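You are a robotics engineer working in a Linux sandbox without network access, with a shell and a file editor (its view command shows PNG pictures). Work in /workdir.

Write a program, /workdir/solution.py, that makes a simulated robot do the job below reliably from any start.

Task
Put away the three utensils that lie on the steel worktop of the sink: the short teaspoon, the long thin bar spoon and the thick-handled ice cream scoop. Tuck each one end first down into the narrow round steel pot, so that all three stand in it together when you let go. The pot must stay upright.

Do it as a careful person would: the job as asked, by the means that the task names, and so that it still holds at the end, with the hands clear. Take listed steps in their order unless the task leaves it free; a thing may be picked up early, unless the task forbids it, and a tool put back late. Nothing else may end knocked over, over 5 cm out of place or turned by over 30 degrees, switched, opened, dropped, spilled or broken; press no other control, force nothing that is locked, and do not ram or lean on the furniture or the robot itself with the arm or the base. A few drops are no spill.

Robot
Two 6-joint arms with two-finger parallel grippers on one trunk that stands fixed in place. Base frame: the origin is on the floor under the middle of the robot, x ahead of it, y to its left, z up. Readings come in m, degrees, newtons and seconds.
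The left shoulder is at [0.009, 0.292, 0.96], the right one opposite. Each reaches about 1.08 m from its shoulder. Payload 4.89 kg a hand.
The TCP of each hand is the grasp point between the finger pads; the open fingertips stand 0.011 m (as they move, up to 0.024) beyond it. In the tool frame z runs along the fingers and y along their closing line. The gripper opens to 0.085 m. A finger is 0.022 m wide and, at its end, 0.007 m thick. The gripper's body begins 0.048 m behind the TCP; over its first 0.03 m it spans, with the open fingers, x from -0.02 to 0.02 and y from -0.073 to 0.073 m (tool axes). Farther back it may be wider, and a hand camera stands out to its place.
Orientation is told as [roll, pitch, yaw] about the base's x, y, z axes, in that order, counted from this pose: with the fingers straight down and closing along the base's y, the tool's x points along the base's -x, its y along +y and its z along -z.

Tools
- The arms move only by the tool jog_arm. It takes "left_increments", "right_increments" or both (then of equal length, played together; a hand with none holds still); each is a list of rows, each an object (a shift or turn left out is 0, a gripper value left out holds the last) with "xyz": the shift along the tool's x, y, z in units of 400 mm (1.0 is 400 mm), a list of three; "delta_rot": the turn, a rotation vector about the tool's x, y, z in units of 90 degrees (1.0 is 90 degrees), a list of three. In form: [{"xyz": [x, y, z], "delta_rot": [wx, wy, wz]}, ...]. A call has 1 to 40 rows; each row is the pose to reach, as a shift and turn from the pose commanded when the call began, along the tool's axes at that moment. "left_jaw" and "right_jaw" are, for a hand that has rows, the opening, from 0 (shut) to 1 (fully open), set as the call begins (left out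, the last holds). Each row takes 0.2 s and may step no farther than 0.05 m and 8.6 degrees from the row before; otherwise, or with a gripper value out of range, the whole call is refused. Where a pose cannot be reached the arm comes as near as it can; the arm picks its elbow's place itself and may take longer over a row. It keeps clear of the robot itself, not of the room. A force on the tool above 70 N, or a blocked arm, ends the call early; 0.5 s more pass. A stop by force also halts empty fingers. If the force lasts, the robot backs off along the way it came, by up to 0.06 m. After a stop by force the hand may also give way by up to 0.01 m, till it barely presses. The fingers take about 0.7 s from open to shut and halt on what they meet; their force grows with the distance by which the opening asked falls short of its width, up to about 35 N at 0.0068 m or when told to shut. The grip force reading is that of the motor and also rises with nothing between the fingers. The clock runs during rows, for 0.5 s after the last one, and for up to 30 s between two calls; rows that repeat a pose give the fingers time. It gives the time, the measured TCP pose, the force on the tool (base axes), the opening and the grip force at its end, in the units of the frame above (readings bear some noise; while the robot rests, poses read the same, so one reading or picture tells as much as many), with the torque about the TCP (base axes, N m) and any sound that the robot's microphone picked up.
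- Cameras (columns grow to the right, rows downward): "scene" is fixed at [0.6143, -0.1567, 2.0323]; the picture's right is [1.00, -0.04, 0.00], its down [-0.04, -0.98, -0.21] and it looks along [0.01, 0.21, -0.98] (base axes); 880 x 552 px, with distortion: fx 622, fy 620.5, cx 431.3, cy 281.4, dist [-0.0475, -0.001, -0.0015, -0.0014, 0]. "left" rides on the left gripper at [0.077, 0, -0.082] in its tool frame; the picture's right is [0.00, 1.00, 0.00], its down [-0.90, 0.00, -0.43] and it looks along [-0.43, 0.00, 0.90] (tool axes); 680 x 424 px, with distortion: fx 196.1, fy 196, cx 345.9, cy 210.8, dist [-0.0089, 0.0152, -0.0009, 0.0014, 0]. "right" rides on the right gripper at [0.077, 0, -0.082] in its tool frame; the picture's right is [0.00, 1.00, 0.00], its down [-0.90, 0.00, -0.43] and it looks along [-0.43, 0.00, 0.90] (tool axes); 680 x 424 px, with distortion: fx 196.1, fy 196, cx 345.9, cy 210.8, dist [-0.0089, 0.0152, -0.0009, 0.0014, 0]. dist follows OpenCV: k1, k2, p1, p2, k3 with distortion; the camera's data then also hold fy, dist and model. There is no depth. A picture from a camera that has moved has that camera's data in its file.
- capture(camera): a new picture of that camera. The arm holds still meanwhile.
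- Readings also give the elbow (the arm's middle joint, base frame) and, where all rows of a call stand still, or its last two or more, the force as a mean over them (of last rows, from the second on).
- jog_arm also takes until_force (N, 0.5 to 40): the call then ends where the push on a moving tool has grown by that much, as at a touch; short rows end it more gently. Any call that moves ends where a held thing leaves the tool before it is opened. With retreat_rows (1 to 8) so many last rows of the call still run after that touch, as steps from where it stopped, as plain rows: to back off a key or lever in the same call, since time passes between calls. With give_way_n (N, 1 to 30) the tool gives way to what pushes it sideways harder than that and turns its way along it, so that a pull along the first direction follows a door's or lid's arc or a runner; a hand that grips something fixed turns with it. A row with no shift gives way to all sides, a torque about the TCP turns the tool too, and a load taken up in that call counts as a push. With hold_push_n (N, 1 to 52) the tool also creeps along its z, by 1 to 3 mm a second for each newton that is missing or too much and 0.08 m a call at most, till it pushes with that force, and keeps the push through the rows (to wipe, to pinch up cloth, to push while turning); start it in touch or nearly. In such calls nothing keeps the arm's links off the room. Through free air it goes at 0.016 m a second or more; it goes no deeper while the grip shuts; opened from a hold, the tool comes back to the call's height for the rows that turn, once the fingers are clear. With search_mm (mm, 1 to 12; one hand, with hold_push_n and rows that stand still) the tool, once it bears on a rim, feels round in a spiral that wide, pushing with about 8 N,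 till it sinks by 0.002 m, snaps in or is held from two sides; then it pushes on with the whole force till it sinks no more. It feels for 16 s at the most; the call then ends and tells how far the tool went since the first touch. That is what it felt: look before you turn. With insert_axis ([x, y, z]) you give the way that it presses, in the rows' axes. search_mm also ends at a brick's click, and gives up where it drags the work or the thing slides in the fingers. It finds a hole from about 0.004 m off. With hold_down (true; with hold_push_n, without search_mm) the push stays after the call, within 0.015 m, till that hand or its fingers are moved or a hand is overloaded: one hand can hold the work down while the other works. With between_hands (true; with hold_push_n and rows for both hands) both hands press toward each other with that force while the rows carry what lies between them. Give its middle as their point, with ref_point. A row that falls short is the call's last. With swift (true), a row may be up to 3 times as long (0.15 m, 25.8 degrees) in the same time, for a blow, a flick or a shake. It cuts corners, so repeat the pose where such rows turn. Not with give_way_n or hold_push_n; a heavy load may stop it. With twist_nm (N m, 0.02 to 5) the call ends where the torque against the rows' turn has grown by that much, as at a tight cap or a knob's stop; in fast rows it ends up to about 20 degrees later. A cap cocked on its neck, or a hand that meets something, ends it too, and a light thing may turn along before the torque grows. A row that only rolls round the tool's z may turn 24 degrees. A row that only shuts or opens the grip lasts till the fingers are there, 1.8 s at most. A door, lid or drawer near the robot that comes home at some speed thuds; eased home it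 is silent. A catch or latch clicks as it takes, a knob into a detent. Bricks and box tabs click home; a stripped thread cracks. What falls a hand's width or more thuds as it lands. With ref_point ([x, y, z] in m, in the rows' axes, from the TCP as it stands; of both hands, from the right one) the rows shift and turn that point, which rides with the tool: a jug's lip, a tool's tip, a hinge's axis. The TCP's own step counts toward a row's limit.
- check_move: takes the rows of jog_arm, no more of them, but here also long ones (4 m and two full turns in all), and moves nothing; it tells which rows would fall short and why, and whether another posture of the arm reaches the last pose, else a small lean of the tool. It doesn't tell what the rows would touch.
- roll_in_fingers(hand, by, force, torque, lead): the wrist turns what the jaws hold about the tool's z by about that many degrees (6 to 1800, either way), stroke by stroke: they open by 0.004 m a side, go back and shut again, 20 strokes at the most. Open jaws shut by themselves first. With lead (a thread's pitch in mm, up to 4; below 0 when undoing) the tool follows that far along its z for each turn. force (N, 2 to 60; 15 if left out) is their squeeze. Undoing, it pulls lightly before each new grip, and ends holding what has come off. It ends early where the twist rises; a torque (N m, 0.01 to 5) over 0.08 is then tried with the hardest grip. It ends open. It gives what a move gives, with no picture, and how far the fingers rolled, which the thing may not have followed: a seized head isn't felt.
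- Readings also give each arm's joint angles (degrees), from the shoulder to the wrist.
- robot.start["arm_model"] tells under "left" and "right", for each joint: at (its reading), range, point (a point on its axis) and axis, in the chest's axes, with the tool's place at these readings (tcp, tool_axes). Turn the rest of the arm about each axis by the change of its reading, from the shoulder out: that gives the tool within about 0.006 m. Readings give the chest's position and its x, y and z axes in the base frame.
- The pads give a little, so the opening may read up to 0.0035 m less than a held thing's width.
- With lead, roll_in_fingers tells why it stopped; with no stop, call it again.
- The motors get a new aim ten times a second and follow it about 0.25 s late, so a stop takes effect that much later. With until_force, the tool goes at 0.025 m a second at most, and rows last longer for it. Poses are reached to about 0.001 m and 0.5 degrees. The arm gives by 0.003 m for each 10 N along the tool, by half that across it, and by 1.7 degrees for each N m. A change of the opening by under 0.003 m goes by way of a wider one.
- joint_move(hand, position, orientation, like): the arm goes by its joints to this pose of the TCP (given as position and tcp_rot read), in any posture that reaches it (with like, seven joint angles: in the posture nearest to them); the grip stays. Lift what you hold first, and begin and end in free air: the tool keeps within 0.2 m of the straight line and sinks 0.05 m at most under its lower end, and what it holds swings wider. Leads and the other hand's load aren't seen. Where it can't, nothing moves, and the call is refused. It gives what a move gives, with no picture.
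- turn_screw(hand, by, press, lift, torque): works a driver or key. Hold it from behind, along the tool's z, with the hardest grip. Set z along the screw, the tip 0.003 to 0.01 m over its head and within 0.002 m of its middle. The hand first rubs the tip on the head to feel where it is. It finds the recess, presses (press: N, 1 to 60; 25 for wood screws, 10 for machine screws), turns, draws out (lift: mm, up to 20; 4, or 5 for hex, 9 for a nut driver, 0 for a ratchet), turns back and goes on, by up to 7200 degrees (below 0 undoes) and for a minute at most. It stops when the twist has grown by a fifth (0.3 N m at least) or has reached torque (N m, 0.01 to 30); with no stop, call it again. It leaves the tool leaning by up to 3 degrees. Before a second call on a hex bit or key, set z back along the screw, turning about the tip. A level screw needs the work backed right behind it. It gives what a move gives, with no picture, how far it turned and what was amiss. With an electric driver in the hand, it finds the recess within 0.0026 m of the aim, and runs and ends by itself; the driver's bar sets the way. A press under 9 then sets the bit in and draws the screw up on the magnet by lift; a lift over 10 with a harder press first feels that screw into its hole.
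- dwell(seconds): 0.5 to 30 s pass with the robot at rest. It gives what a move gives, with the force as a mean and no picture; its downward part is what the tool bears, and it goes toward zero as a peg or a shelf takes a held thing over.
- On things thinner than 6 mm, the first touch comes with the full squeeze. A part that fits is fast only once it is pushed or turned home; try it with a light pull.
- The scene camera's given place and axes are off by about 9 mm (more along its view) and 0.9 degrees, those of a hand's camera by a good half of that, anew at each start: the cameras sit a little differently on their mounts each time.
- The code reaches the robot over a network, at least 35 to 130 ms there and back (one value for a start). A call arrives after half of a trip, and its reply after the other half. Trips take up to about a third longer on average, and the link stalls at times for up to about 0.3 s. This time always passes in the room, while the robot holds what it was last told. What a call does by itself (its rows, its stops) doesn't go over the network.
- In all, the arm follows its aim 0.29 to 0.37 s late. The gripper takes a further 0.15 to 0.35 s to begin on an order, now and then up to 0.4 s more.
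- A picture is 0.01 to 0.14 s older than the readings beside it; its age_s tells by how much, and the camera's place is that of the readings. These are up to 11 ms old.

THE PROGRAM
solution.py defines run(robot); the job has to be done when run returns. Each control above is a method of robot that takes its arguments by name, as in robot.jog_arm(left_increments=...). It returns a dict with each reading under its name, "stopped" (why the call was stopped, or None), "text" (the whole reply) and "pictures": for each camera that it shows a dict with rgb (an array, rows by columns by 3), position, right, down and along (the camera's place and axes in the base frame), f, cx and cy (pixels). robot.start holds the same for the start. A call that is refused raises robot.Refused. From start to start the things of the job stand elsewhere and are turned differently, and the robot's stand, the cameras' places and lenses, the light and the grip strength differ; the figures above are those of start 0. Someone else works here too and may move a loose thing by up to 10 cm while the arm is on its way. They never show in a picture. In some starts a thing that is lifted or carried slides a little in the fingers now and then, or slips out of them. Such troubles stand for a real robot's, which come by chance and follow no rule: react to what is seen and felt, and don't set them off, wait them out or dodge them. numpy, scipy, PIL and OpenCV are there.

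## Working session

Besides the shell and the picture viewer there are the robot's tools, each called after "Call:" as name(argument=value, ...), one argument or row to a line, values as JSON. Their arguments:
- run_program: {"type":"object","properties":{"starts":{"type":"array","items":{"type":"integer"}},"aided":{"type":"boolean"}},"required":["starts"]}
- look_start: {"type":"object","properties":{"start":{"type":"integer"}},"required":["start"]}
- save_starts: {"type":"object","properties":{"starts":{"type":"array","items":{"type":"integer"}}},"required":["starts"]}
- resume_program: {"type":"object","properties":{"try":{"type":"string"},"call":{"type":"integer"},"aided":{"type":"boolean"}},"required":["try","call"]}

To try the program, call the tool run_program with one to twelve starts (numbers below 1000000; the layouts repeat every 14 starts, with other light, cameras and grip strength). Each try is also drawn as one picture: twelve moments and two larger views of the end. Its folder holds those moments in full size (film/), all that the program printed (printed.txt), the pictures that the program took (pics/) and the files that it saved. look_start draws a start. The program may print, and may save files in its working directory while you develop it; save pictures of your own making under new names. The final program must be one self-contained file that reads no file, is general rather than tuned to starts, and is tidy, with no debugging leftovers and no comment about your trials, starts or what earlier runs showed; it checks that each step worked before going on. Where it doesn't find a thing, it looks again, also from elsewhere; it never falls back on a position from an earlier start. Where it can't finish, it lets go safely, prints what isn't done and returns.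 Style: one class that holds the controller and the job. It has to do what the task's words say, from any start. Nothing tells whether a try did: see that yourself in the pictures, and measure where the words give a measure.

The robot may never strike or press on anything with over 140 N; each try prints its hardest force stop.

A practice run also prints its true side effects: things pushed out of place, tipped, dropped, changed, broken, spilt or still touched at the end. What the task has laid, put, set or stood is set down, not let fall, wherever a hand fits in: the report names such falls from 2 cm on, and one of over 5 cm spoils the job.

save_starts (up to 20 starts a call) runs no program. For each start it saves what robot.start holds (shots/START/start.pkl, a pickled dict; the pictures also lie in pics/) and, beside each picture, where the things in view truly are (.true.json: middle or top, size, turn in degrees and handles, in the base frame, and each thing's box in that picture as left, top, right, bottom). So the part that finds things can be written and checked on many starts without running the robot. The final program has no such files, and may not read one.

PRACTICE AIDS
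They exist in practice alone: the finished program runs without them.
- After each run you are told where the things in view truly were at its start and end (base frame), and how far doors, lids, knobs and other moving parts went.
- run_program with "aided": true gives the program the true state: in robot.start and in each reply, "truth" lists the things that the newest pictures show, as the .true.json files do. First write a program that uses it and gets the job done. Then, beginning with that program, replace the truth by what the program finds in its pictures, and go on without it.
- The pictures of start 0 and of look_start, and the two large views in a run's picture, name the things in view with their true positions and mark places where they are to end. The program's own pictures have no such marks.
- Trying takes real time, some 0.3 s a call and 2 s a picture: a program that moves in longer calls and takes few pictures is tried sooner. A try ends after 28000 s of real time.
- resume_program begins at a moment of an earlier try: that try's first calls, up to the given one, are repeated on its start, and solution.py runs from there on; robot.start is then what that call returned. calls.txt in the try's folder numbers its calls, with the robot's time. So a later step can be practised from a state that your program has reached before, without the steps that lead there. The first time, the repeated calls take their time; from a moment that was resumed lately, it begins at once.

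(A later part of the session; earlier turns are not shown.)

```bash
cd /workdir; ls; ls dev runs; wc -l dev/p*.py; cat dev/build.sh; cat dev/p0_head.py dev/p1_shapes.py
```

```text
dev
lst.py
lst2.py
m0.png
m1.png
m2.png
m3.png
pics
runs
shots
solution.py
start0
dev:
base.py
build.sh
e1.py
e2.py
e3.py
fake.py
kin.py
kin_only.py
ob.py
old_p1.txt
old_p2.txt
old_p3.txt
p0_head.py
p1_shapes.py
p2_vision.py
p3_arm.py
p4_job.py
replay.py
sol.py
t1.py
t10.py
t11.py
t12.py
t2.py
t3.py
t4.py
t5.py
t6.py
t7.py
t8.py
t9.py
tail.py
vis0.py

runs:
002_start5
003_start5
004_start5
005_start2
006_start0
006_start3
006_start6
006_start8
   91 dev/p0_head.py
  113 dev/p1_shapes.py
  250 dev/p2_vision.py
  288 dev/p3_arm.py
  431 dev/p4_job.py
 1173 total
#!/bin/sh
cd /workdir/dev; cat p?_*.py > sol.py
[ "$1" = dev ] && cat sol.py tail.py > ../solution.py
[ "$1" = final ] && cp sol.py ../solution.py
exit 0
"""Stands a teaspoon, an ice cream scoop and a bar spoon in a steel pot, handle first."""
import itertools
from types import SimpleNamespace as Record

import cv2
import numpy as np
from scipy.ndimage import maximum_filter
from scipy.sparse.csgraph import shortest_path
from scipy.spatial.distance import cdist
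from scipy.spatial.transform import Rotation

EX, EY, EZ = np.eye(3)
DEG = np.pi / 180
FINGERS_DOWN = np.diag([-1.0, 1.0, -1.0])
HANDS = ("left", "right")
HAND_CAMERA = np.array([0.077, 0, -0.082])
FULL_GAP = 0.085
PLAY = 0.02  # what the fingers open beyond a thing's width

WORKTOP = 0.91
BACK_WALL = 1.19
WORK_CENTRE, WORK_REACH = np.array([0.84, 0.08, WORKTOP]), (0.30, 0.52)  # where things are sought
TAP_ZONE = (np.array([1.12, 0.74, 0.0]), 0.2, 1.3)  # an upright cylinder that the arms stay out of
BOTTLE_RADIUS, BOTTLE_HEIGHT = 0.085, 0.29
POT_RADIUS, POT_BORE, POT_HEIGHT, POT_FLOOR = 0.036, 0.034, 0.1, 0.004


# ---------------------------------------------------------------- geometry
# A pose is a 4 x 4 matrix; the functions here also take stacks of them.

def unit(v):
    return v / np.maximum(np.linalg.norm(v, axis=-1, keepdims=True), 1e-9)


def dot(u, v):
    return (u * v).sum(-1)


def heading(angle):
    angle = np.asarray(angle, float)
    return np.stack([np.cos(angle), np.sin(angle), 0 * angle], -1)


def azimuth(v):
    return np.arctan2(v[..., 1], v[..., 0])


def pose(position=(0, 0, 0), axes=np.eye(3)):
    position, axes = np.asarray(position, float), np.asarray(axes, float)
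    T = np.zeros(np.broadcast_shapes(position.shape[:-1], axes.shape[:-2]) + (4, 4))
    T[..., :3, :3], T[..., :3, 3], T[..., 3, 3] = axes, position, 1
    return T


def turned(vector, about=(0, 0, 0)):
    """The turn by a rotation vector about a point."""
    vector, about = np.asarray(vector, float), np.asarray(about, float)
    R = Rotation.from_rotvec(vector.reshape(-1, 3)).as_matrix().reshape(vector.shape + (3,))
    return pose(about - (R @ about[..., None])[..., 0], R)


def axes_from(x, z):
    """Axes with this x, and z as near to the given one as can be."""
    x, z = np.broadcast_arrays(unit(x), z)
    y = unit(np.cross(z, x))
    return np.stack([x, y, np.cross(x, y)], -1)


def place(T):
    return T[..., :3, 3]


def carry(T, points):
    """Points (n, 3) of the frame T in the frame that T is given in."""
    return points @ np.swapaxes(T[..., :3, :3], -1, -2) + T[..., None, :3, 3]


def flat_distance(p, q):
    return np.linalg.norm((p - q)[..., :2], axis=-1)


def lying(x, y, yaw):
    """The pose of a thing that rests on the worktop."""
    x, y, yaw = np.broadcast_arrays(x, y, yaw)
    return pose(np.stack([x, y, 0 * x + WORKTOP], -1), axes_from(heading(yaw), EZ))


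def grid(*values):
    return np.array(list(itertools.product(*values)), float)


# ---------------------------------------------------------------- shapes
# A utensil's frame: origin under its middle as it lies, x toward the bowl, z up. An outline is a
# set of short strokes; each end of one is (x, y, z, ahead, aside), the last two being offsets at
# right angles to the line of sight, which give the contour of a round part from any side.

def strokes(corners, step):
    corners = np.array(corners, float)
    flat = corners[:, :3] + np.pad(corners[:, 3:], ((0, 0), (0, 1)))
    run = np.r_[0, np.cumsum(np.linalg.norm(np.diff(flat, axis=0), axis=1))]
    marks = np.linspace(0, run[-1], max(1, round(run[-1] / step)) + 1)
    points = np.stack([np.interp(marks, run, column) for column in corners.T], -1)
    return np.stack([points[:-1], points[1:]], 1)


def mirrored(half):
    return np.concatenate([half, half[:, ::-1] * [1, -1, 1, 1, -1]])


def flat_part(profile_mm, step=0.003):
    """From rows of (x, half width, height)."""
    return mirrored(strokes(np.pad(np.array(profile_mm) / 1000, ((0, 0), (0, 2))), step))


def round_part(profile_mm, height_mm):
    """From rows of (x, radius), beginning with a domed end."""
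    x, radius = profile_mm[0]
    dome = [(x, 0, height_mm, -radius * np.cos(t), radius * np.sin(t)) for t in np.linspace(0, 1.3, 5)]
    side = [(x, 0, height_mm, 0, radius) for x, radius in profile_mm]
    return mirrored(strokes(np.array(dome + side) / 1000, 0.003))


def circle(x_mm, radius_mm, height_mm):
    angles = np.linspace(np.pi, 0, 25)
    return flat_part([(x_mm + radius_mm * np.cos(t), radius_mm * np.sin(t), height_mm) for t in angles])


def widened(outline, by):
    run = unit(np.diff(outline[..., :2] + outline[..., 3:], axis=1))
    return outline + by * np.pad(run[..., ::-1] * [-1, 1], ((0, 0), (0, 0), (3, 0)))


def shape(name, parts, weights=(1,), halo=(0.006, 0.009, 0.012, 0.015)):
    """An outline in parts that are judged one by one, with a halo where no such edges should run."""
    thing = Record(name=name, outline=np.concatenate(parts), weights=np.array(weights) / sum(weights),
                   part=np.concatenate([[i] * len(part) for i, part in enumerate(parts)]))
    thing.halo = Record(outline=np.concatenate([widened(thing.outline, by) for by in halo]),
                        weights=thing.weights, part=np.tile(thing.part, len(halo)))
    return thing


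def utensil(thing, balls_mm, **handling):
    """Adds balls (x, height, radius) that fill the thing, and its spine: a frame at the first of them."""
    balls = np.array(balls_mm) / 1000
    x = np.linspace(balls[0, 0], balls[-1, 0], round((balls[-1, 0] - balls[0, 0]) / 0.007) + 1)
    thing.balls = np.stack([x, 0 * x, np.interp(x, balls[:, 0], balls[:, 1])], -1)
    thing.radii = np.interp(x, balls[:, 0], balls[:, 2])
    thing.spine = pose(thing.balls[0], axes_from(thing.balls[14] - thing.balls[0], EZ))
    vars(thing).update(handling)
    return thing


# Handling. grips: (x, height, width) of the places to hold it by on its way into the pot; other_grips:
# further ones that do for shifting it; tilts, rolls: how far the hand may lean along and across it;
# flipped: the camera goes on the side of the bowl, as the handle is too long for its view.
TEASPOON = utensil(
    shape("teaspoon",
          [flat_part([(23, 3.5, 12), (26, 7.5, 12), (31, 11, 12), (38, 13.6, 12), (45, 14.3, 12),
                      (53, 13.3, 12.3), (60, 10.6, 12.6), (66, 6.5, 13), (69, 3, 13), (70, 0, 13)]),
           flat_part([(-70, 0, 2), (-69, 2.8, 2), (-66, 4.3, 2), (-59, 4.5, 2), (-40, 4.1, 4), (-20, 3.1, 7),
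                      (0, 2.1, 11), (15, 1.7, 13), (21, 2.2, 13)])], (1, 1)),
    [(-66, 2, 4), (-20, 6, 3), (18, 12, 3), (32, 9, 10), (45, 9, 13), (62, 11, 8)],
    grips=[(0.046, 0.011, 0.0285)], other_grips=[], tilts=(20, 28, 12), rolls=(0, -8, 8), flipped=False)
SCOOP = utensil(
    shape("ice cream scoop",
          [circle(71, 23.7, 25),
           round_part([(-83, 12), (-65, 12.9), (-45, 13.2), (-25, 12.8), (-5, 10.8), (10, 9.4), (25, 9),
                       (45, 9)], 13)], (1, 1), halo=(0.012, 0.015, 0.018, 0.021)),
    [(-83, 13, 12), (-40, 13, 13), (15, 13, 9), (42, 13, 9), (71, 16, 25), (79, 18, 18)],
    grips=[(0.028, 0.013, 0.0185)], other_grips=[(0.0, 0.013, 0.022), (-0.03, 0.013, 0.026)],
    tilts=(12, 20, 4), rolls=(0, -14, 14), flipped=False)
BAR_SPOON = utensil(
    shape("bar spoon",
          [flat_part([(105, 8, 5), (112, 10.8, 5), (122, 12, 5), (131, 10.5, 5), (139, 6.3, 5), (145, 0, 5)]),
           flat_part([(-120, 2.2, 3.5), (103, 2.2, 3.5)], 0.005),
           flat_part([(-145, 0, 3.5), (-144, 4, 3.5), (-141, 6.7, 3.5), (-136, 7.5, 3.5), (-129, 6, 3.5),
                      (-122, 2.5, 3.5)])], (1.5, 2, 0.7)),
    [(-138, 3.5, 7), (-120, 3.5, 2.5), (100, 3.5, 2.5), (112, 4, 10), (124, 4, 12), (139, 4, 6)],
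    grips=[(0.055, 0.0035, 0.004), (0.03, 0.0035, 0.004)],
    other_grips=[(0.0, 0.0035, 0.004), (-0.05, 0.0035, 0.004), (0.085, 0.0035, 0.004)],
    tilts=(0,), rolls=(0,), flipped=True)
UTENSILS = (SCOOP, TEASPOON, BAR_SPOON)
POT = shape("pot", [np.concatenate([circle(0, radius, 100) for radius in (33.7, 33.7, 36.1)])],
            halo=(-0.015, -0.012, -0.009, -0.006, 0.006, 0.009))
POT.balls, POT.radii = np.outer((0.025, 0.05, 0.075), EZ), np.full(3, 0.04)


def pad_outline():
    """The edges of the two open finger pads that a hand's camera sees, in the tool frame."""
    near, far, inner, outer, tip, bevel, root = 0.0115, -0.0115, 0.0426, 0.0477, 0.011, 0.006, -0.026
    edges = [((near, inner, bevel), (near, inner, root)), ((near, outer, bevel), (near, outer, root)),
             ((far, inner, bevel), (far, inner, root)), ((0.6 * near, inner, tip), (0.6 * far, inner, tip)),
             ((near, inner, root), (far, inner, root)), ((near, inner, root), (near, outer, root))]
    return mirrored(np.concatenate([strokes(np.pad(edge, ((0, 0), (0, 2))), 0.0015) for edge in edges]))


PADS = shape("finger pads", [pad_outline()])


def standing(thing, foot, along, facing):
    """The pose of a utensil with its handle's end at foot and its upper side turned toward facing."""
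    return pose(foot, axes_from(along, facing)) @ np.linalg.inv(thing.spine)
```

```bash
cd /workdir; cat dev/p2_vision.py
```

```text
# ---------------------------------------------------------------- vision
# Polished steel has no colour or brightness of its own, so things are found by the directions
# of the edges along their outlines.

def edge_field(rgb, blur):
    """Per pixel the edge's doubled angle as a vector, long on a crisp edge of any contrast."""
    light = cv2.GaussianBlur(np.log(rgb.astype(np.float32).mean(-1) + 20), (0, 0), blur)
    gx, gy = (cv2.Scharr(light, -1, dx, 1 - dx, scale=1 / 32) for dx in (1, 0))
    energy = gx * gx + gy * gy
    scale = 0.5 * energy + 0.7 * cv2.GaussianBlur(energy, (0, 0), 2.5 * blur) + (0.014 / blur) ** 2
    return np.dstack([gx * gx - gy * gy, 2 * gx * gy]) / scale[..., None]


def make_view(picture):
    axes = np.stack([picture[k] for k in ("right", "down", "along")], -1)
    rgb = np.asarray(picture["rgb"], np.uint8)
    edges = edge_field(rgb, 0.8)
    return Record(pose=pose(picture["position"], Rotation.from_matrix(axes).as_matrix()), rgb=rgb,
                  focal=np.array([picture["f"], picture.get("fy", picture["f"])]),
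                  centre=np.array([picture["cx"], picture["cy"]]), dist=picture.get("dist", np.zeros(5)),
                  clear=np.ones(rgb.shape[:2], np.float32), edges=edges, soft_edges=cv2.GaussianBlur(edges, (0, 0), 1.5))


def project(view, points):
    d = (points - place(view.pose)) @ view.pose[:3, :3]
    x, y = (np.clip(d[..., i] / np.maximum(d[..., 2], 1e-3), -2, 2) for i in (0, 1))
    k1, k2, p1, p2, k3 = view.dist
    r2 = x * x + y * y
    k = 1 + r2 * (k1 + r2 * (k2 + r2 * k3))
    return view.centre + view.focal * np.stack([x * k + 2 * p1 * x * y + p2 * (r2 + 2 * x * x),
                                                y * k + p1 * (r2 + 2 * y * y) + 2 * p2 * x * y], -1)


def sample(image, pixels):
    """Values at pixels (rows, columns, 2); 0 outside the picture."""
    return cv2.remap(image, pixels.astype(np.float32), None, cv2.INTER_LINEAR)


def contour(thing, T, eye):
    """The outline's strokes (poses, strokes, 2, 3) of a thing at the poses T, as seen from eye."""
    ends = thing.outline.reshape(-1, 5)
    points = carry(T, ends[:, :3])
    if ends[:, 3:].any():
        sight = unit(points - eye)
        aside = unit(np.cross(T[:, None, :3, 0], sight))
        points = points + ends[:, 3:4] * np.cross(sight, aside) + ends[:, 4:5] * aside
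    return points.reshape(len(T), -1, 2, 3)


def doubled(run):
    """What edge_field shows on an edge that runs this way."""
    x, y = np.moveaxis(unit(run), -1, 0)
    return np.stack([y * y - x * x, -2 * x * y], -1)


def match(view, thing, T, edges=None, hidden=None):
    """How well each part's outline shows at each of the poses T, and how much of it is in view."""
    points = contour(thing, T, place(view.pose))
    ends = project(view, points)
    middle = ends.mean(2)
    clear = sample(view.clear, middle)
    if hidden:
        clear = clear * ~hidden(points[:, :, 0])
    found = dot(sample(view.edges if edges is None else edges, middle), doubled(ends[:, :, 1] - ends[:, :, 0]))
    share = np.eye(len(thing.weights))[thing.part]
    share /= share.sum(0)
    return (np.maximum(found, -0.3) * clear) @ share, clear @ share


def joint_merit(thing, found, seen):
    """A mean over the parts in view that is low where any one of them is missing, or little is in view."""
    weights = thing.weights * np.minimum(seen + 1e-6, 0.5) / 0.5
    mean = np.exp(dot(np.log(np.maximum(found / np.maximum(seen, 0.15), 0.03)), weights) / weights.sum(-1))
    return mean * np.minimum(1, 0.3 + 1.6 * seen @ thing.weights)


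def climb(merit, start, spread, rounds=5, draws=150):
    """Seeks the best parameters near start by drawing ever closer around the best so far."""
    rng = np.random.default_rng(0)
    best = mean = np.array(start, float)
    root = np.diag(np.array(spread, float))
    for _ in range(rounds):
        tries = np.vstack([best, mean, mean + rng.standard_normal((draws, len(best))) @ root])
        elite = tries[np.argsort(-merit(tries))[:draws // 10]]
        best, mean = elite[0], elite.mean(0)
        root = np.linalg.cholesky(np.atleast_2d(np.cov(elite.T)) + 0.15 * root.T @ root).T
    return best


def fit(view, thing, poses_of, start, spread, prior=None, hidden=None):
    """Fits the parameters of a pose to the picture, first to blurred edges and then to sharp ones."""
    def merit(edges):
        def of(tries):
            value = match(view, thing, poses_of(tries), edges, hidden)[0] @ thing.weights
            return value if prior is None else value - 0.004 * ((tries / prior) ** 2).sum(1)
        return of

    best = climb(merit(view.soft_edges), start, spread, 4)
    best = climb(merit(view.edges), best, np.array(spread) / 3, 5, 100)
    T = poses_of(best[None])
    found, seen = (v[0] for v in match(view, thing, T, hidden=hidden))
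    clutter, around = (v[0] for v in match(view, thing.halo, T, hidden=hidden))
    found = found - seen * np.maximum(clutter, 0) / np.maximum(around, 0.3)
    return Record(values=best, pose=T[0], score=joint_merit(thing, found, seen))


def top_view(view, centre, reach, height, step):
    """The pixels of a square of the level plane at this height, and the places that they show."""
    x, y = np.meshgrid(*(centre[i] + np.arange(-reach[i], reach[i], step) for i in (0, 1)))
    places = np.dstack([x, y, np.full_like(x, height)])
    return project(view, places), places


def fit_lying(view, thing, T, spread):
    """Fits a thing at rest on the worktop near the pose T; it may seem a little nearer or farther than it is."""
    sight = carry(T, thing.outline[:, 0, :3]).mean(0) - place(view.pose)

    def poses_of(v):
        return pose(v[:, 3:] * sight) @ lying(*(v[:, :3] + [*place(T)[:2], azimuth(T[:3, 0])]).T)

    found = fit(view, thing, poses_of, np.zeros(4), [spread, spread, spread * 7, 0.01], [1, 1, 9, 0.008])
    found.pose = pose(place(poses_of(found.values[None] * [1, 1, 1, 0])[0]), np.eye(3) if thing is POT else found.pose[:3, :3])
    return found


def search(view, thing, centre, reach, count=6):
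    """The best fits of a thing at rest on the worktop within reach (x, y) of centre, best first.

    Its bowl (the pot's rim) is sought all over a top view; the handle is then tried all round each find.
    """
    step, half = 0.002, 20
    bowl = Record(outline=thing.outline[thing.part == 0])
    middle = bowl.outline[..., :3].mean((0, 1))
    height = WORKTOP + middle[2]
    pixels, places = top_view(view, centre, np.add(reach, half * step + middle[0]), height, step / 2)
    clear = cv2.erode(sample(view.clear, pixels), np.ones((5, 5)))
    field = edge_field(sample(view.rgb, pixels), 1.1) * clear[..., None]
    field = cv2.GaussianBlur(field, (0, 0), 1.3)[::2, ::2]
    places = places[::2, ::2][half:-half, half:-half]
    answers = []
    for yaw in np.arange(0, 360, 360 if thing is POT or thing is SCOOP else 20) * DEG:
        ends = (bowl.outline[..., :3] - middle) @ turned(yaw * EZ)[:2, :3].T
        cell = np.rint(ends.mean(1) / step).astype(int) + half
        stencil = np.zeros((2 * half + 1, 2 * half + 1, 2), np.float32)
        np.add.at(stencil, (cell[:, 1], cell[:, 0]), doubled(ends[:, 1] - ends[:, 0]))
        answers.append(cv2.matchTemplate(field, stencil, cv2.TM_CCORR))
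    straight = np.linalg.norm(cv2.GaussianBlur(field, (0, 0), 7), axis=-1)[half:-half, half:-half]
    answer = np.max(answers, 0) / len(bowl.outline) - 0.8 * straight
    peaks = np.argwhere(answer == maximum_filter(answer, 4))
    yaws = np.arange(0, 360, 360 if thing is POT else 1.5) * DEG
    guesses = []
    for i, j in peaks[np.argsort(-answer[tuple(peaks.T)])[:6 * count]]:
        T = lying(*places[i, j, :2], yaws) @ pose(-middle[0] * EX)
        merit = joint_merit(thing, *match(view, thing, T, view.soft_edges))
        if np.all(np.abs(place(T[merit.argmax()]) - centre)[:2] < reach):
            guesses.append((merit.max(), T[merit.argmax()]))
    guesses.sort(key=lambda guess: -guess[0])
    return sorted((fit_lying(view, thing, T, 0.002) for _, T in guesses[:count]), key=lambda f: -f.score)


def fit_standing(view, thing, pot):
    """The best fit of a utensil that leans in the pot, which stands at the place pot."""
    eye, rim = place(view.pose), WORKTOP + POT_HEIGHT
    foot_radius, stem_radius = POT_BORE - thing.radii[0], POT_BORE - min(thing.radii[14], 0.008)

    def poses_of(v):
        lean, skew, roll, foot_in, stem_in, raised = v.T[:, :, None]
        foot = (pot - (foot_radius - foot_in) * heading((lean + skew)[:, 0])
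                + (POT_FLOOR + thing.radii[0] + raised) * EZ)
        stem = pot + (stem_radius - stem_in) * heading(lean[:, 0]) + POT_HEIGHT * EZ
        return standing(thing, foot, stem - foot, -heading((lean + roll)[:, 0]))

    def hidden(points):
        through = eye + (points - eye) * (rim - eye[2]) / np.minimum(points[..., 2:] - eye[2], -1e-3)
        return (points[..., 2] < rim) & (flat_distance(through, pot) > POT_BORE - 0.003)

    tries = grid(np.arange(0, 360, 5) * DEG, np.arange(-90, 91, 15) * DEG, np.arange(0, 360, 30) * DEG, [0], [0], [0])
    merit, starts = joint_merit(thing, *match(view, thing, poses_of(tries), view.soft_edges, hidden)), []
    for _ in range(5):
        starts.append(tries[merit.argmax()])
        merit[(np.cos(tries[:, :2] - starts[-1][:2]) > np.cos([12 * DEG, 40 * DEG])).all(1)] = 0
    spread, prior = [0.06, 0.15, 0.25, 0.002, 0.002, 0.002], np.array([99, 1, 99, 0.003, 0.003, 0.003])
    return max((fit(view, thing, poses_of, start, spread, prior, hidden) for start in starts), key=lambda f: f.score)


def orange_votes(view, places):
    """For places on the worktop, how well a spray bottle there would account for the orange in view."""
    hue, saturation, value = np.moveaxis(cv2.cvtColor(view.rgb, cv2.COLOR_RGB2HSV), -1, 0)
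    orange = cv2.morphologyEx(((hue < 22) & (saturation > 165) & (value > 110)).astype(np.uint8),
                              cv2.MORPH_OPEN, np.ones((2, 2)))
    away = cv2.distanceTransform(1 - orange, cv2.DIST_L2, 3)
    votes = 0
    for height in (0.06, 0.22):
        points = places + height * EZ
        pixels = project(view, points)
        depth = (points - place(view.pose)) @ view.pose[:3, 2]
        miss = sample(np.minimum(away, 500), pixels) * depth / view.focal[0]
        votes = votes + np.exp(-(miss / 0.04) ** 2) * (sample(np.ones_like(away), pixels) > 0.99) * (depth > 0.05)
    return votes


def cover(view, centres, radii):
    """Marks what these balls hide."""
    depths = (centres - place(view.pose)) @ view.pose[:3, 2]
    for pixel, depth, radius in zip(project(view, centres), depths, np.broadcast_to(radii, len(centres))):
        if depth > 0.03:
            cv2.circle(view.clear, tuple(np.rint(pixel).astype(int).tolist()), int(radius * view.focal[0] / depth) + 2, 0, -1)


def cover_fingers(view, tool, gap):
    """Marks what a hand hides from its own camera."""
    tip, half = fingertips(gap), gap / 2
    pad = grid((-0.012, 0.012), (half - 0.001, half + 0.011), (tip + 0.001, tip - 0.04))
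    linkage = np.vstack([pad[1::2], [(0.012, 0.075, -0.035), (0.02, 0.075, -0.075), (0.02, 0.012, -0.075)]])
    palm = grid((-0.04, 0.04), (-0.04, 0.04), (-0.08,)).tolist() + grid((-0.02, 0.02), (-0.02, 0.02), (-0.05,)).tolist()
    for corners in (pad, pad * [1, -1, 1], linkage, linkage * [1, -1, 1], np.array(palm)):
        cv2.fillConvexPoly(view.clear, cv2.convexHull(np.rint(project(view, carry(tool, corners))).astype(np.int32)), 0)


def camera_mount(view, tool):
    """The true pose of a hand's camera in the tool frame, from where it sees the open finger pads."""
    given = np.linalg.inv(tool) @ view.pose

    def poses_of(v):
        return view.pose @ np.linalg.inv(given @ pose(v[:, :3]) @ turned(v[:, 3:]))

    across = np.arange(-0.012, 0.013, 0.002)
    tries = grid(across, across, np.arange(-0.021, 0.022, 0.003), [0], [0], [0])
    start = tries[match(view, PADS, poses_of(tries), view.soft_edges)[0][:, 0].argmax()]
    found = fit(view, PADS, poses_of, start, [0.001] * 3 + [0.004] * 3, np.array([0.004, 0.004, 0.007] + [0.007] * 3))
    return np.linalg.inv(found.pose) @ view.pose if match(view, PADS, found.pose[None])[0].item() > 0.5 else given


def fit_held(view, thing, T, tool, gap):
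    """Fits a utensil that was last at the pose T between the fingers, and may since have slid or swung."""
    pinch = (fingertips(gap) - 0.008) * EZ

    def poses_of(v):
        slid = pose(v[:, :3]) @ turned(v[:, 3:4] * EY + v[:, 4:5] * EZ, pinch)
        return tool @ slid @ np.linalg.inv(tool) @ T @ thing.spine @ turned(v[:, 5:] * EX) @ np.linalg.inv(thing.spine)

    kept = fit(view, thing, poses_of, np.zeros(6), [0.001, 0.0005, 0.0005, 0.008, 0.005, 0.05],
               np.array([0.001, 0.0005, 0.0005, 0.005, 0.005, 0.1]))
    tries = grid(np.arange(-0.024, 0.025, 0.003), [-0.001, 0.001], [-0.006, 0, 0.006], np.arange(-45, 46, 3) * DEG, [0], [0])
    best = tries[(match(view, thing, poses_of(tries), view.soft_edges)[0] @ thing.weights).argmax()]
    slid = fit(view, thing, poses_of, best, [0.002, 0.0005, 0.002, 0.03, 0.005, 0.1],
               np.array([0.02, 0.0005, 0.003, 0.4, 0.005, 0.3]))
    return slid if slid.score > kept.score + 0.08 else kept
```

```bash
cd /workdir; cat dev/p3_arm.py
```

```text
# ---------------------------------------------------------------- arm and room
# Joints are in radians: swing, shoulder, elbow, wrist tilt, wrist swivel, wrist roll.

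def read_arm(start, hand):
    model = start["arm_model"][hand]
    points = np.array(model["point"]) + start["chest position"]
    across, along = np.array(model["axis"][1]), np.array(model["axis"][6])
    limits = np.delete(model["range"], 2, 0) + [5.0, -5.0]
    limits[2, 0], limits[4] = 15, (25, 155)  # well away from a stretched elbow and a flat wrist
    return Record(side=1 if hand == "left" else -1, base=points[0], limits=limits * DEG,
                  offsets=(points[[1, 3, 5]] - points[0]) @ across,
                  upper=np.linalg.norm(np.cross(points[3] - points[1], across)),
                  fore=np.linalg.norm(np.cross(points[4] - points[3], across)),
                  wrist=np.linalg.norm(np.cross(points[6] - points[5], along)),
                  tool=abs((np.add(model["tcp"], start["chest position"]) - points[5]) @ along))


def joints_for(arm, T):
    """The joints, elbow up, that give these tool poses, and how far they are within their limits."""
    x, z = T[..., :3, 0], T[..., :3, 2]
    hub = place(T) - arm.tool * z - arm.base
    swing = azimuth(hub) - np.arcsin(np.clip(arm.offsets[2] / np.hypot(hub[..., 0], hub[..., 1]), -1, 1))
    out = heading(swing)
    across = np.cross(EZ, out)
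    link = unit(np.cross(z, across))
    wrist = hub - arm.wrist * link
    ahead, up = dot(wrist, out), wrist[..., 2]
    elbow = np.arccos(np.clip((ahead ** 2 + up ** 2 - arm.upper ** 2 - arm.fore ** 2)
                              / (2 * arm.upper * arm.fore), -1, 1))
    shoulder = np.arctan2(ahead, up) - np.arctan2(arm.fore * np.sin(elbow), arm.upper + arm.fore * np.cos(elbow))
    q = np.stack([-arm.side * swing, shoulder, elbow, shoulder + elbow + np.arctan2(link[..., 2], dot(link, out)),
                  np.arccos(np.clip(-arm.side * dot(z, across), -1, 1)),
                  arm.side * np.arctan2(dot(np.cross(link, x), z), -dot(link, x))], -1)
    return q, np.minimum(q - arm.limits[:, 0], arm.limits[:, 1] - q).min(-1)


def posture(arm, q):
    """The tool poses at these joints, with the centres and radii of balls that cover the arm."""
    swing, shoulder, elbow, tilt, swivel, roll = (q[..., i, None] for i in range(6))
    out = heading(-arm.side * swing[..., 0])
    across = np.cross(EZ, out)
    bend = arm.base + arm.upper * (np.sin(shoulder) * out + np.cos(shoulder) * EZ)
    wrist = bend + arm.fore * (np.sin(shoulder + elbow) * out + np.cos(shoulder + elbow) * EZ)
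    link = np.cos(tilt - shoulder - elbow) * out + np.sin(tilt - shoulder - elbow) * EZ
    z = np.sin(swivel) * np.cross(across, link) - arm.side * np.cos(swivel) * across
    x = arm.side * np.sin(roll) * np.cross(z, link) - np.cos(roll) * link
    knuckle = wrist + arm.offsets[2] * across
    hub = knuckle + arm.wrist * link
    balls = [(arm.base + t * (bend - arm.base) + arm.offsets[0] * across, 0.07) for t in (0.5, 0.75, 1)]
    balls += [(bend + t * (wrist - bend) + arm.offsets[1] * across, 0.055) for t in np.linspace(0, 1, 7)]
    balls += [(point, 0.05) for point in ((wrist + knuckle) / 2, knuckle - 0.025 * link, (knuckle + hub) / 2,
                                          hub - 0.025 * z, hub + 0.03 * z)]
    return (pose(hub + arm.tool * z, axes_from(x, z)), np.stack([ball[0] for ball in balls], -2),
            np.array([ball[1] for ball in balls]))


def fingertips(gap):
    """How far the fingertips stand beyond the TCP; they swing on links as they close."""
    return np.sqrt(0.057 ** 2 - (gap / 2 - 0.0055) ** 2) - 0.0328


def hand_balls(gap):
    """Balls (x, y, z, radius) in the tool frame that cover the finger pads, and the rest of the hand."""
    tip, half = fingertips(gap), gap / 2
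    pads = [(x, side * (half + 0.005), tip - back, 0.006)
            for x in (-0.006, 0.006) for side in (-1, 1) for back in (0.006, 0.017, 0.028)]
    body = [(0, side * y, z, radius) for side in (-1, 1)
            for y, z, radius in ((half + 0.008, tip - 0.048, 0.018), (0.033 + 0.4 * half, -0.045, 0.02),
                                 (0.052, -0.07, 0.022))]
    body += [(0, 0, -0.08, 0.036), (0, 0, -0.12, 0.043), (0, 0, -0.165, 0.043),
             (0.082, 0, -0.092, 0.032), (0.055, 0, -0.12, 0.026)]
    return np.array(pads), np.array(body)


def distances(points, room):
    """From each point to the nearest obstacle other than the worktop."""
    def past(side, above):
        return np.where((side > 0) & (above > 0), np.hypot(side, above), np.maximum(side, above))

    nearest = BACK_WALL - points[..., 0]
    for centre, radius, top in room.posts:
        nearest = np.minimum(nearest, past(flat_distance(points, centre) - radius, points[..., 2] - top))
    if room.pot is not None:
        wall = np.abs(flat_distance(points, room.pot) - (POT_RADIUS + POT_BORE) / 2) - (POT_RADIUS - POT_BORE) / 2
        nearest = np.minimum(nearest, past(wall, points[..., 2] - WORKTOP - POT_HEIGHT))
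    flat = points.reshape(-1, 3).astype(np.float32)
    for centres, radii in room.balls:
        middle = centres.mean(0)
        near = np.linalg.norm(flat - middle, axis=1) < (np.linalg.norm(centres - middle, axis=1) + radii).max() + 0.12
        gaps = np.full(len(flat), np.inf)
        gaps[near] = (cdist(flat[near], centres) - radii).min(1)
        nearest = np.minimum(nearest, gaps.reshape(nearest.shape))
    return nearest


def clearance(points, radii, room, worktop=True):
    """The least free space around balls (..., n, 3)."""
    free = distances(points, room)
    return ((np.minimum(free, points[..., 2] - WORKTOP) if worktop else free) - radii).min(-1)


def free_space(arm, T, gap, room, load=None, low=False):
    """The room to spare for an arm, its hand and its load at these tool poses, and its joints' slack.

    With low, the fingers and the load may come down to the worktop.
    """
    q, slack = joints_for(arm, T)
    _, centres, radii = posture(arm, q)
    pads, body = hand_balls(gap)
    free = [clearance(centres, radii + 0.012, room), clearance(carry(T, body[:, :3]), body[:, 3] + 0.002, room),
            clearance(carry(T, pads[:, :3]), pads[:, 3], room, not low)]
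    if load:
        free.append(clearance(carry(T @ load.pose, load.shape.balls), load.shape.radii, room, not low))
    return np.min(free, 0), slack


def lack(value, wanted, scale):
    """A cost for falling short of what is wanted."""
    return (np.maximum(wanted - value, 0) / scale) ** 2


def joint_travel(arm, T0, T1):
    return np.abs(joints_for(arm, T0)[0] - joints_for(arm, T1)[0]) @ [1, 1, 0.7, 0.5, 0.5, 0.35]


def lowest_corner(T, gap):
    """The height of the fingertips' lowest corner."""
    up = T[..., 2, :]
    return (up[..., 3] + fingertips(gap) * up[..., 2]
            - 0.009 * np.abs(up[..., 0]) - (gap / 2 + 0.005) * np.abs(up[..., 1]))


def hold_on(grip, tilt, roll, flipped):
    """A way to hold a lying utensil: the tool's pose in its frame, the fingers just off the worktop.

    The fingers point toward the handle's end by tilt; the camera is on that side unless flipped.
    """
    x, height, width = grip
    axes = (turned(roll * DEG * EX) @ turned(tilt * DEG * EY))[:3, :3] @ FINGERS_DOWN
    tool = pose((x, 0, height), axes * [-1, -1, 1] if flipped else axes)
    lowest = min(lowest_corner(tool, width), lowest_corner(tool, width + PLAY))
    return Record(tool=tool @ pose((0.0006 - lowest) / axes[2, 2] * EZ), width=width, kind=(x, tilt, flipped),
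                  cost=(tilt / 35) ** 2 + abs(roll) / 8)


def holds_for_pot(thing):
    return [hold_on(grip, tilt, roll, thing.flipped)
            for roll in thing.rolls for tilt in thing.tilts for grip in thing.grips]


def holds_for_shifting(thing):
    tilts = (0, -15, 15, -28, 28, -40, 40) if len(thing.tilts) > 1 else thing.tilts
    return [hold_on(grip, tilt, roll, flipped) for roll in thing.rolls for tilt in tilts
            for grip in thing.grips + thing.other_grips for flipped in (False, True)]


def grasp_cost(arm, T, width, room):
    """The cost of coming down to these tool poses at the worktop and leaving them; infinite if it can't be done."""
    way = np.stack([T, T @ pose(-0.03 * EZ), T @ pose(-0.07 * EZ), pose(0.04 * EZ) @ T])
    free, slack = (v.min(0) for v in free_space(arm, way, width + PLAY, room, low=True))
    return np.where((free > 0) & (slack > 0), lack(free, 0.015, 0.008) + lack(slack, 15 * DEG, 12 * DEG), np.inf)


def way_into_pot(thing, pot, v):
    """Poses (7, n) of a utensil that keeps its lean on the way from the pot's floor up over its mouth.

    v holds (x, y) from the pot's axis of the foot, of the stem at the rim and of the foot where it
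    enters, and then the heading that the utensil faces.
    """
    heights = (POT_FLOOR + thing.radii[0], POT_HEIGHT, POT_HEIGHT + thing.radii[0])
    foot, stem, entry = (pot + np.insert(v[:, 2 * i:2 * i + 2], 2, z, 1) for i, z in enumerate(heights))
    feet = [foot + share * (entry - foot) for share in np.linspace(0, 1, 5)] + [entry + z * EZ for z in (0.015, 0.04)]
    return standing(thing, np.stack(feet), stem - foot, heading(v[:, 6]))


def plan_insertion(arm, load, width, room, guess=None):
    """The best way into the pot for a load, with room to spare and ending as it will lean by itself."""
    thing, grasp = load.shape, np.linalg.inv(load.pose)
    wall = Record(posts=[], pot=room.pot, balls=[])
    rest = Record(posts=room.posts, pot=None, balls=room.balls)
    wall_gaps = np.array([0.003, 0.004, 0.005, 0.007, 0.012, 0.012, 0.012])[:, None]

    def judge(v):
        way = way_into_pot(thing, room.pot, v)
        balls = carry(way, thing.balls)
        inside = POT_BORE - thing.radii[0] - flat_distance(balls[:, :, 0], room.pot)
        to_wall = np.minimum(clearance(balls, thing.radii, wall, False), inside)
        to_rest = clearance(balls, thing.radii, rest, False).min(0)
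        tools = way[[0, 0, 2, 4, 6]] @ grasp
        tools[1] = tools[1] @ pose(-0.05 * EZ)
        free, slack = (np.vstack(pair).min(0) for pair in zip(free_space(arm, tools[:2], width + PLAY, room),
                                                              free_space(arm, tools[2:], width, room)))
        lean = (way[0] @ thing.spine)[:, :2, 0]
        cost = (lack(to_wall, wall_gaps, 0.003).max(0) + lack(to_rest, 0.008, 0.003) + lack(free, 0.007, 0.003)
                + lack(slack, 15 * DEG, 8 * DEG) + 5 * (0.55 - np.linalg.norm(lean, axis=1)) + lack(lean[:, 0], 0.3, 0.6))
        return cost, (to_wall.min(0) > 0) & (to_rest > -0.002) & (free > 0.001) & (slack > 0)

    if guess is None:
        rng = np.random.default_rng(0)
        foot, stem = (heading(rng.uniform(0, 7, 12000))[:, :2] * rng.uniform(0.3, 1, (12000, 1)) ** 0.4
                      * (POT_BORE - thing.radii[0] - 0.003) for _ in range(2))
        tries = np.column_stack([foot, stem, (foot + stem) / 2, rng.uniform(0, 2 * np.pi, 12000)])
        tries = tries[joints_for(arm, way_into_pot(thing, room.pot, tries)[0] @ grasp)[1] > 0][:1500]
        starts = tries[np.argsort(judge(tries)[0])[:3]] if len(tries) else []
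    else:
        starts = [guess]
    best = Record(cost=np.inf)
    for start in starts:
        values = climb(lambda v: -judge(v)[0], start, [0.004] * 6 + [0.2], 6, 100)
        cost, possible = (v[0] for v in judge(values[None]))
        if possible and cost < best.cost:
            best = Record(cost=cost, values=values, way=way_into_pot(thing, room.pot, values[None])[:, 0])
    return best


def viewpoints(arm, target, sides):
    """Tool poses from which the camera sees target so far to the side, and a cost of how poorly."""
    yaw, lean, swerve, distance, side = grid(np.arange(0, 360, 30) * DEG, np.array([0, 20, 35, 50]) * DEG,
                                             np.arange(-90, 91, 45) * DEG, (0.18, 0.23, 0.3, 0.4), sides).T
    z = np.sin(lean)[:, None] * heading(azimuth(target - arm.base) + swerve) - np.cos(lean)[:, None] * EZ
    axes = axes_from(np.cross(heading(yaw), z), z)
    sight = unit(np.stack([0 * side - 0.15, side, 0 * side + 1], -1))
    T = pose(target, axes) @ pose(-distance[:, None] * sight - HAND_CAMERA)
    steep = -dot(axes[:, 2], sight)
    return T, 8 * distance + lack(steep, 0.9, 0.15)


def stride(T, step):
    """The running length of a series of poses, in steps of this many metres or the like in degrees."""
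    shift = np.linalg.norm(np.diff(place(T), axis=0), axis=-1) / step
    turn = Rotation.from_matrix(np.swapaxes(T[:-1, :3, :3], 1, 2) @ T[1:, :3, :3]).magnitude() / DEG
    return np.r_[0, np.cumsum(np.maximum(shift, turn / min(7, 200 * step + 1)) + 1e-6)]


def rows_along(way, step):
    """Poses on a way (a function of shares from 0 to 1), a step apart and closer near its two ends."""
    shares = np.linspace(0, 1, 40)
    lengths = stride(way(shares), step)
    count = int(np.ceil(lengths[-1] + min(lengths[-1], 2.0)))
    pace = np.minimum(1, np.minimum(np.arange(1, count + 1), np.arange(count, 0, -1)) / 3)
    return way(np.interp(np.cumsum(pace) / pace.sum() * lengths[-1], lengths, shares))


def straight(T0, T1):
    turn = Rotation.from_matrix(T0[:3, :3].T @ T1[:3, :3]).as_rotvec()
    return lambda shares: pose(place(T0) + np.outer(shares, place(T1) - place(T0)),
                               T0[:3, :3] @ turned(np.outer(shares, turn))[:, :3, :3])


def swung(arm, T0, T1, point):
    """The way on which the tool turns as the joints have it while a point of its frame goes straight."""
    ends = np.stack([T0, T1])
    (q0, q1), (p0, p1) = joints_for(arm, ends)[0], carry(ends, point[None])[:, 0]
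    return lambda shares: pose(p0 + np.outer(shares, p1 - p0),
                               posture(arm, q0 + np.outer(shares, q1 - q0))[0][:, :3, :3]) @ pose(-point)


def parked(arm):
    return pose((0.38, 0.45 * arm.side, 1.25), FINGERS_DOWN)


def plan_route(arm, start, goal, gap, room, load):
    """The legs of a short way between two tool poses that keeps well clear of everything, or None."""
    point = place(load.pose) if load else np.zeros(3)
    stops = [start, goal, parked(arm)]
    for T in (start, goal):
        inward = unit((arm.base - place(T)) * [1, 1, 0])
        stops += [pose(up * EZ + back * inward) @ T for up, back in ((0.05, 0), (0.13, 0.03), (0.25, 0.1), (0.06, 0.15))]
        stops.append(T @ pose(-0.08 * EZ))
    at_stops = free_space(arm, np.stack(stops), gap, room, load)[0]
    needed = np.r_[np.minimum(at_stops[:2] - 0.003, 0.008), np.full(len(stops) - 2, 0.008)]
    costs = np.zeros((len(stops), len(stops)))
    for i, j in itertools.combinations(range(len(stops)), 2):
        way = swung(arm, stops[i], stops[j], point)
        T = way(np.linspace(0, 1, 3 + int(stride(way(np.linspace(0, 1, 6)), 0.015)[-1])))
        free, slack = free_space(arm, T, gap, room, load)
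        smooth = np.abs(np.diff(joints_for(arm, T)[0], axis=0)).max() < 25 * DEG
        if smooth and slack.min() > -4 * DEG and free.min() > min(needed[i], needed[j]):
            risk = lack(free, 0.05, 0.015) + (lack(carry(T, point[None])[:, 0, 0], 0.72, 0.04) if load else 0)
            costs[i, j] = 4 + stride(T, 0.015)[-1] * (1 + risk.mean())
    before = shortest_path(costs, directed=False, indices=0, return_predecessors=True)[1]
    legs, last = [], 1
    while before[last] >= 0:
        legs.insert(0, swung(arm, stops[before[last]], stops[last], point))
        last = before[last]
    return legs or None
```

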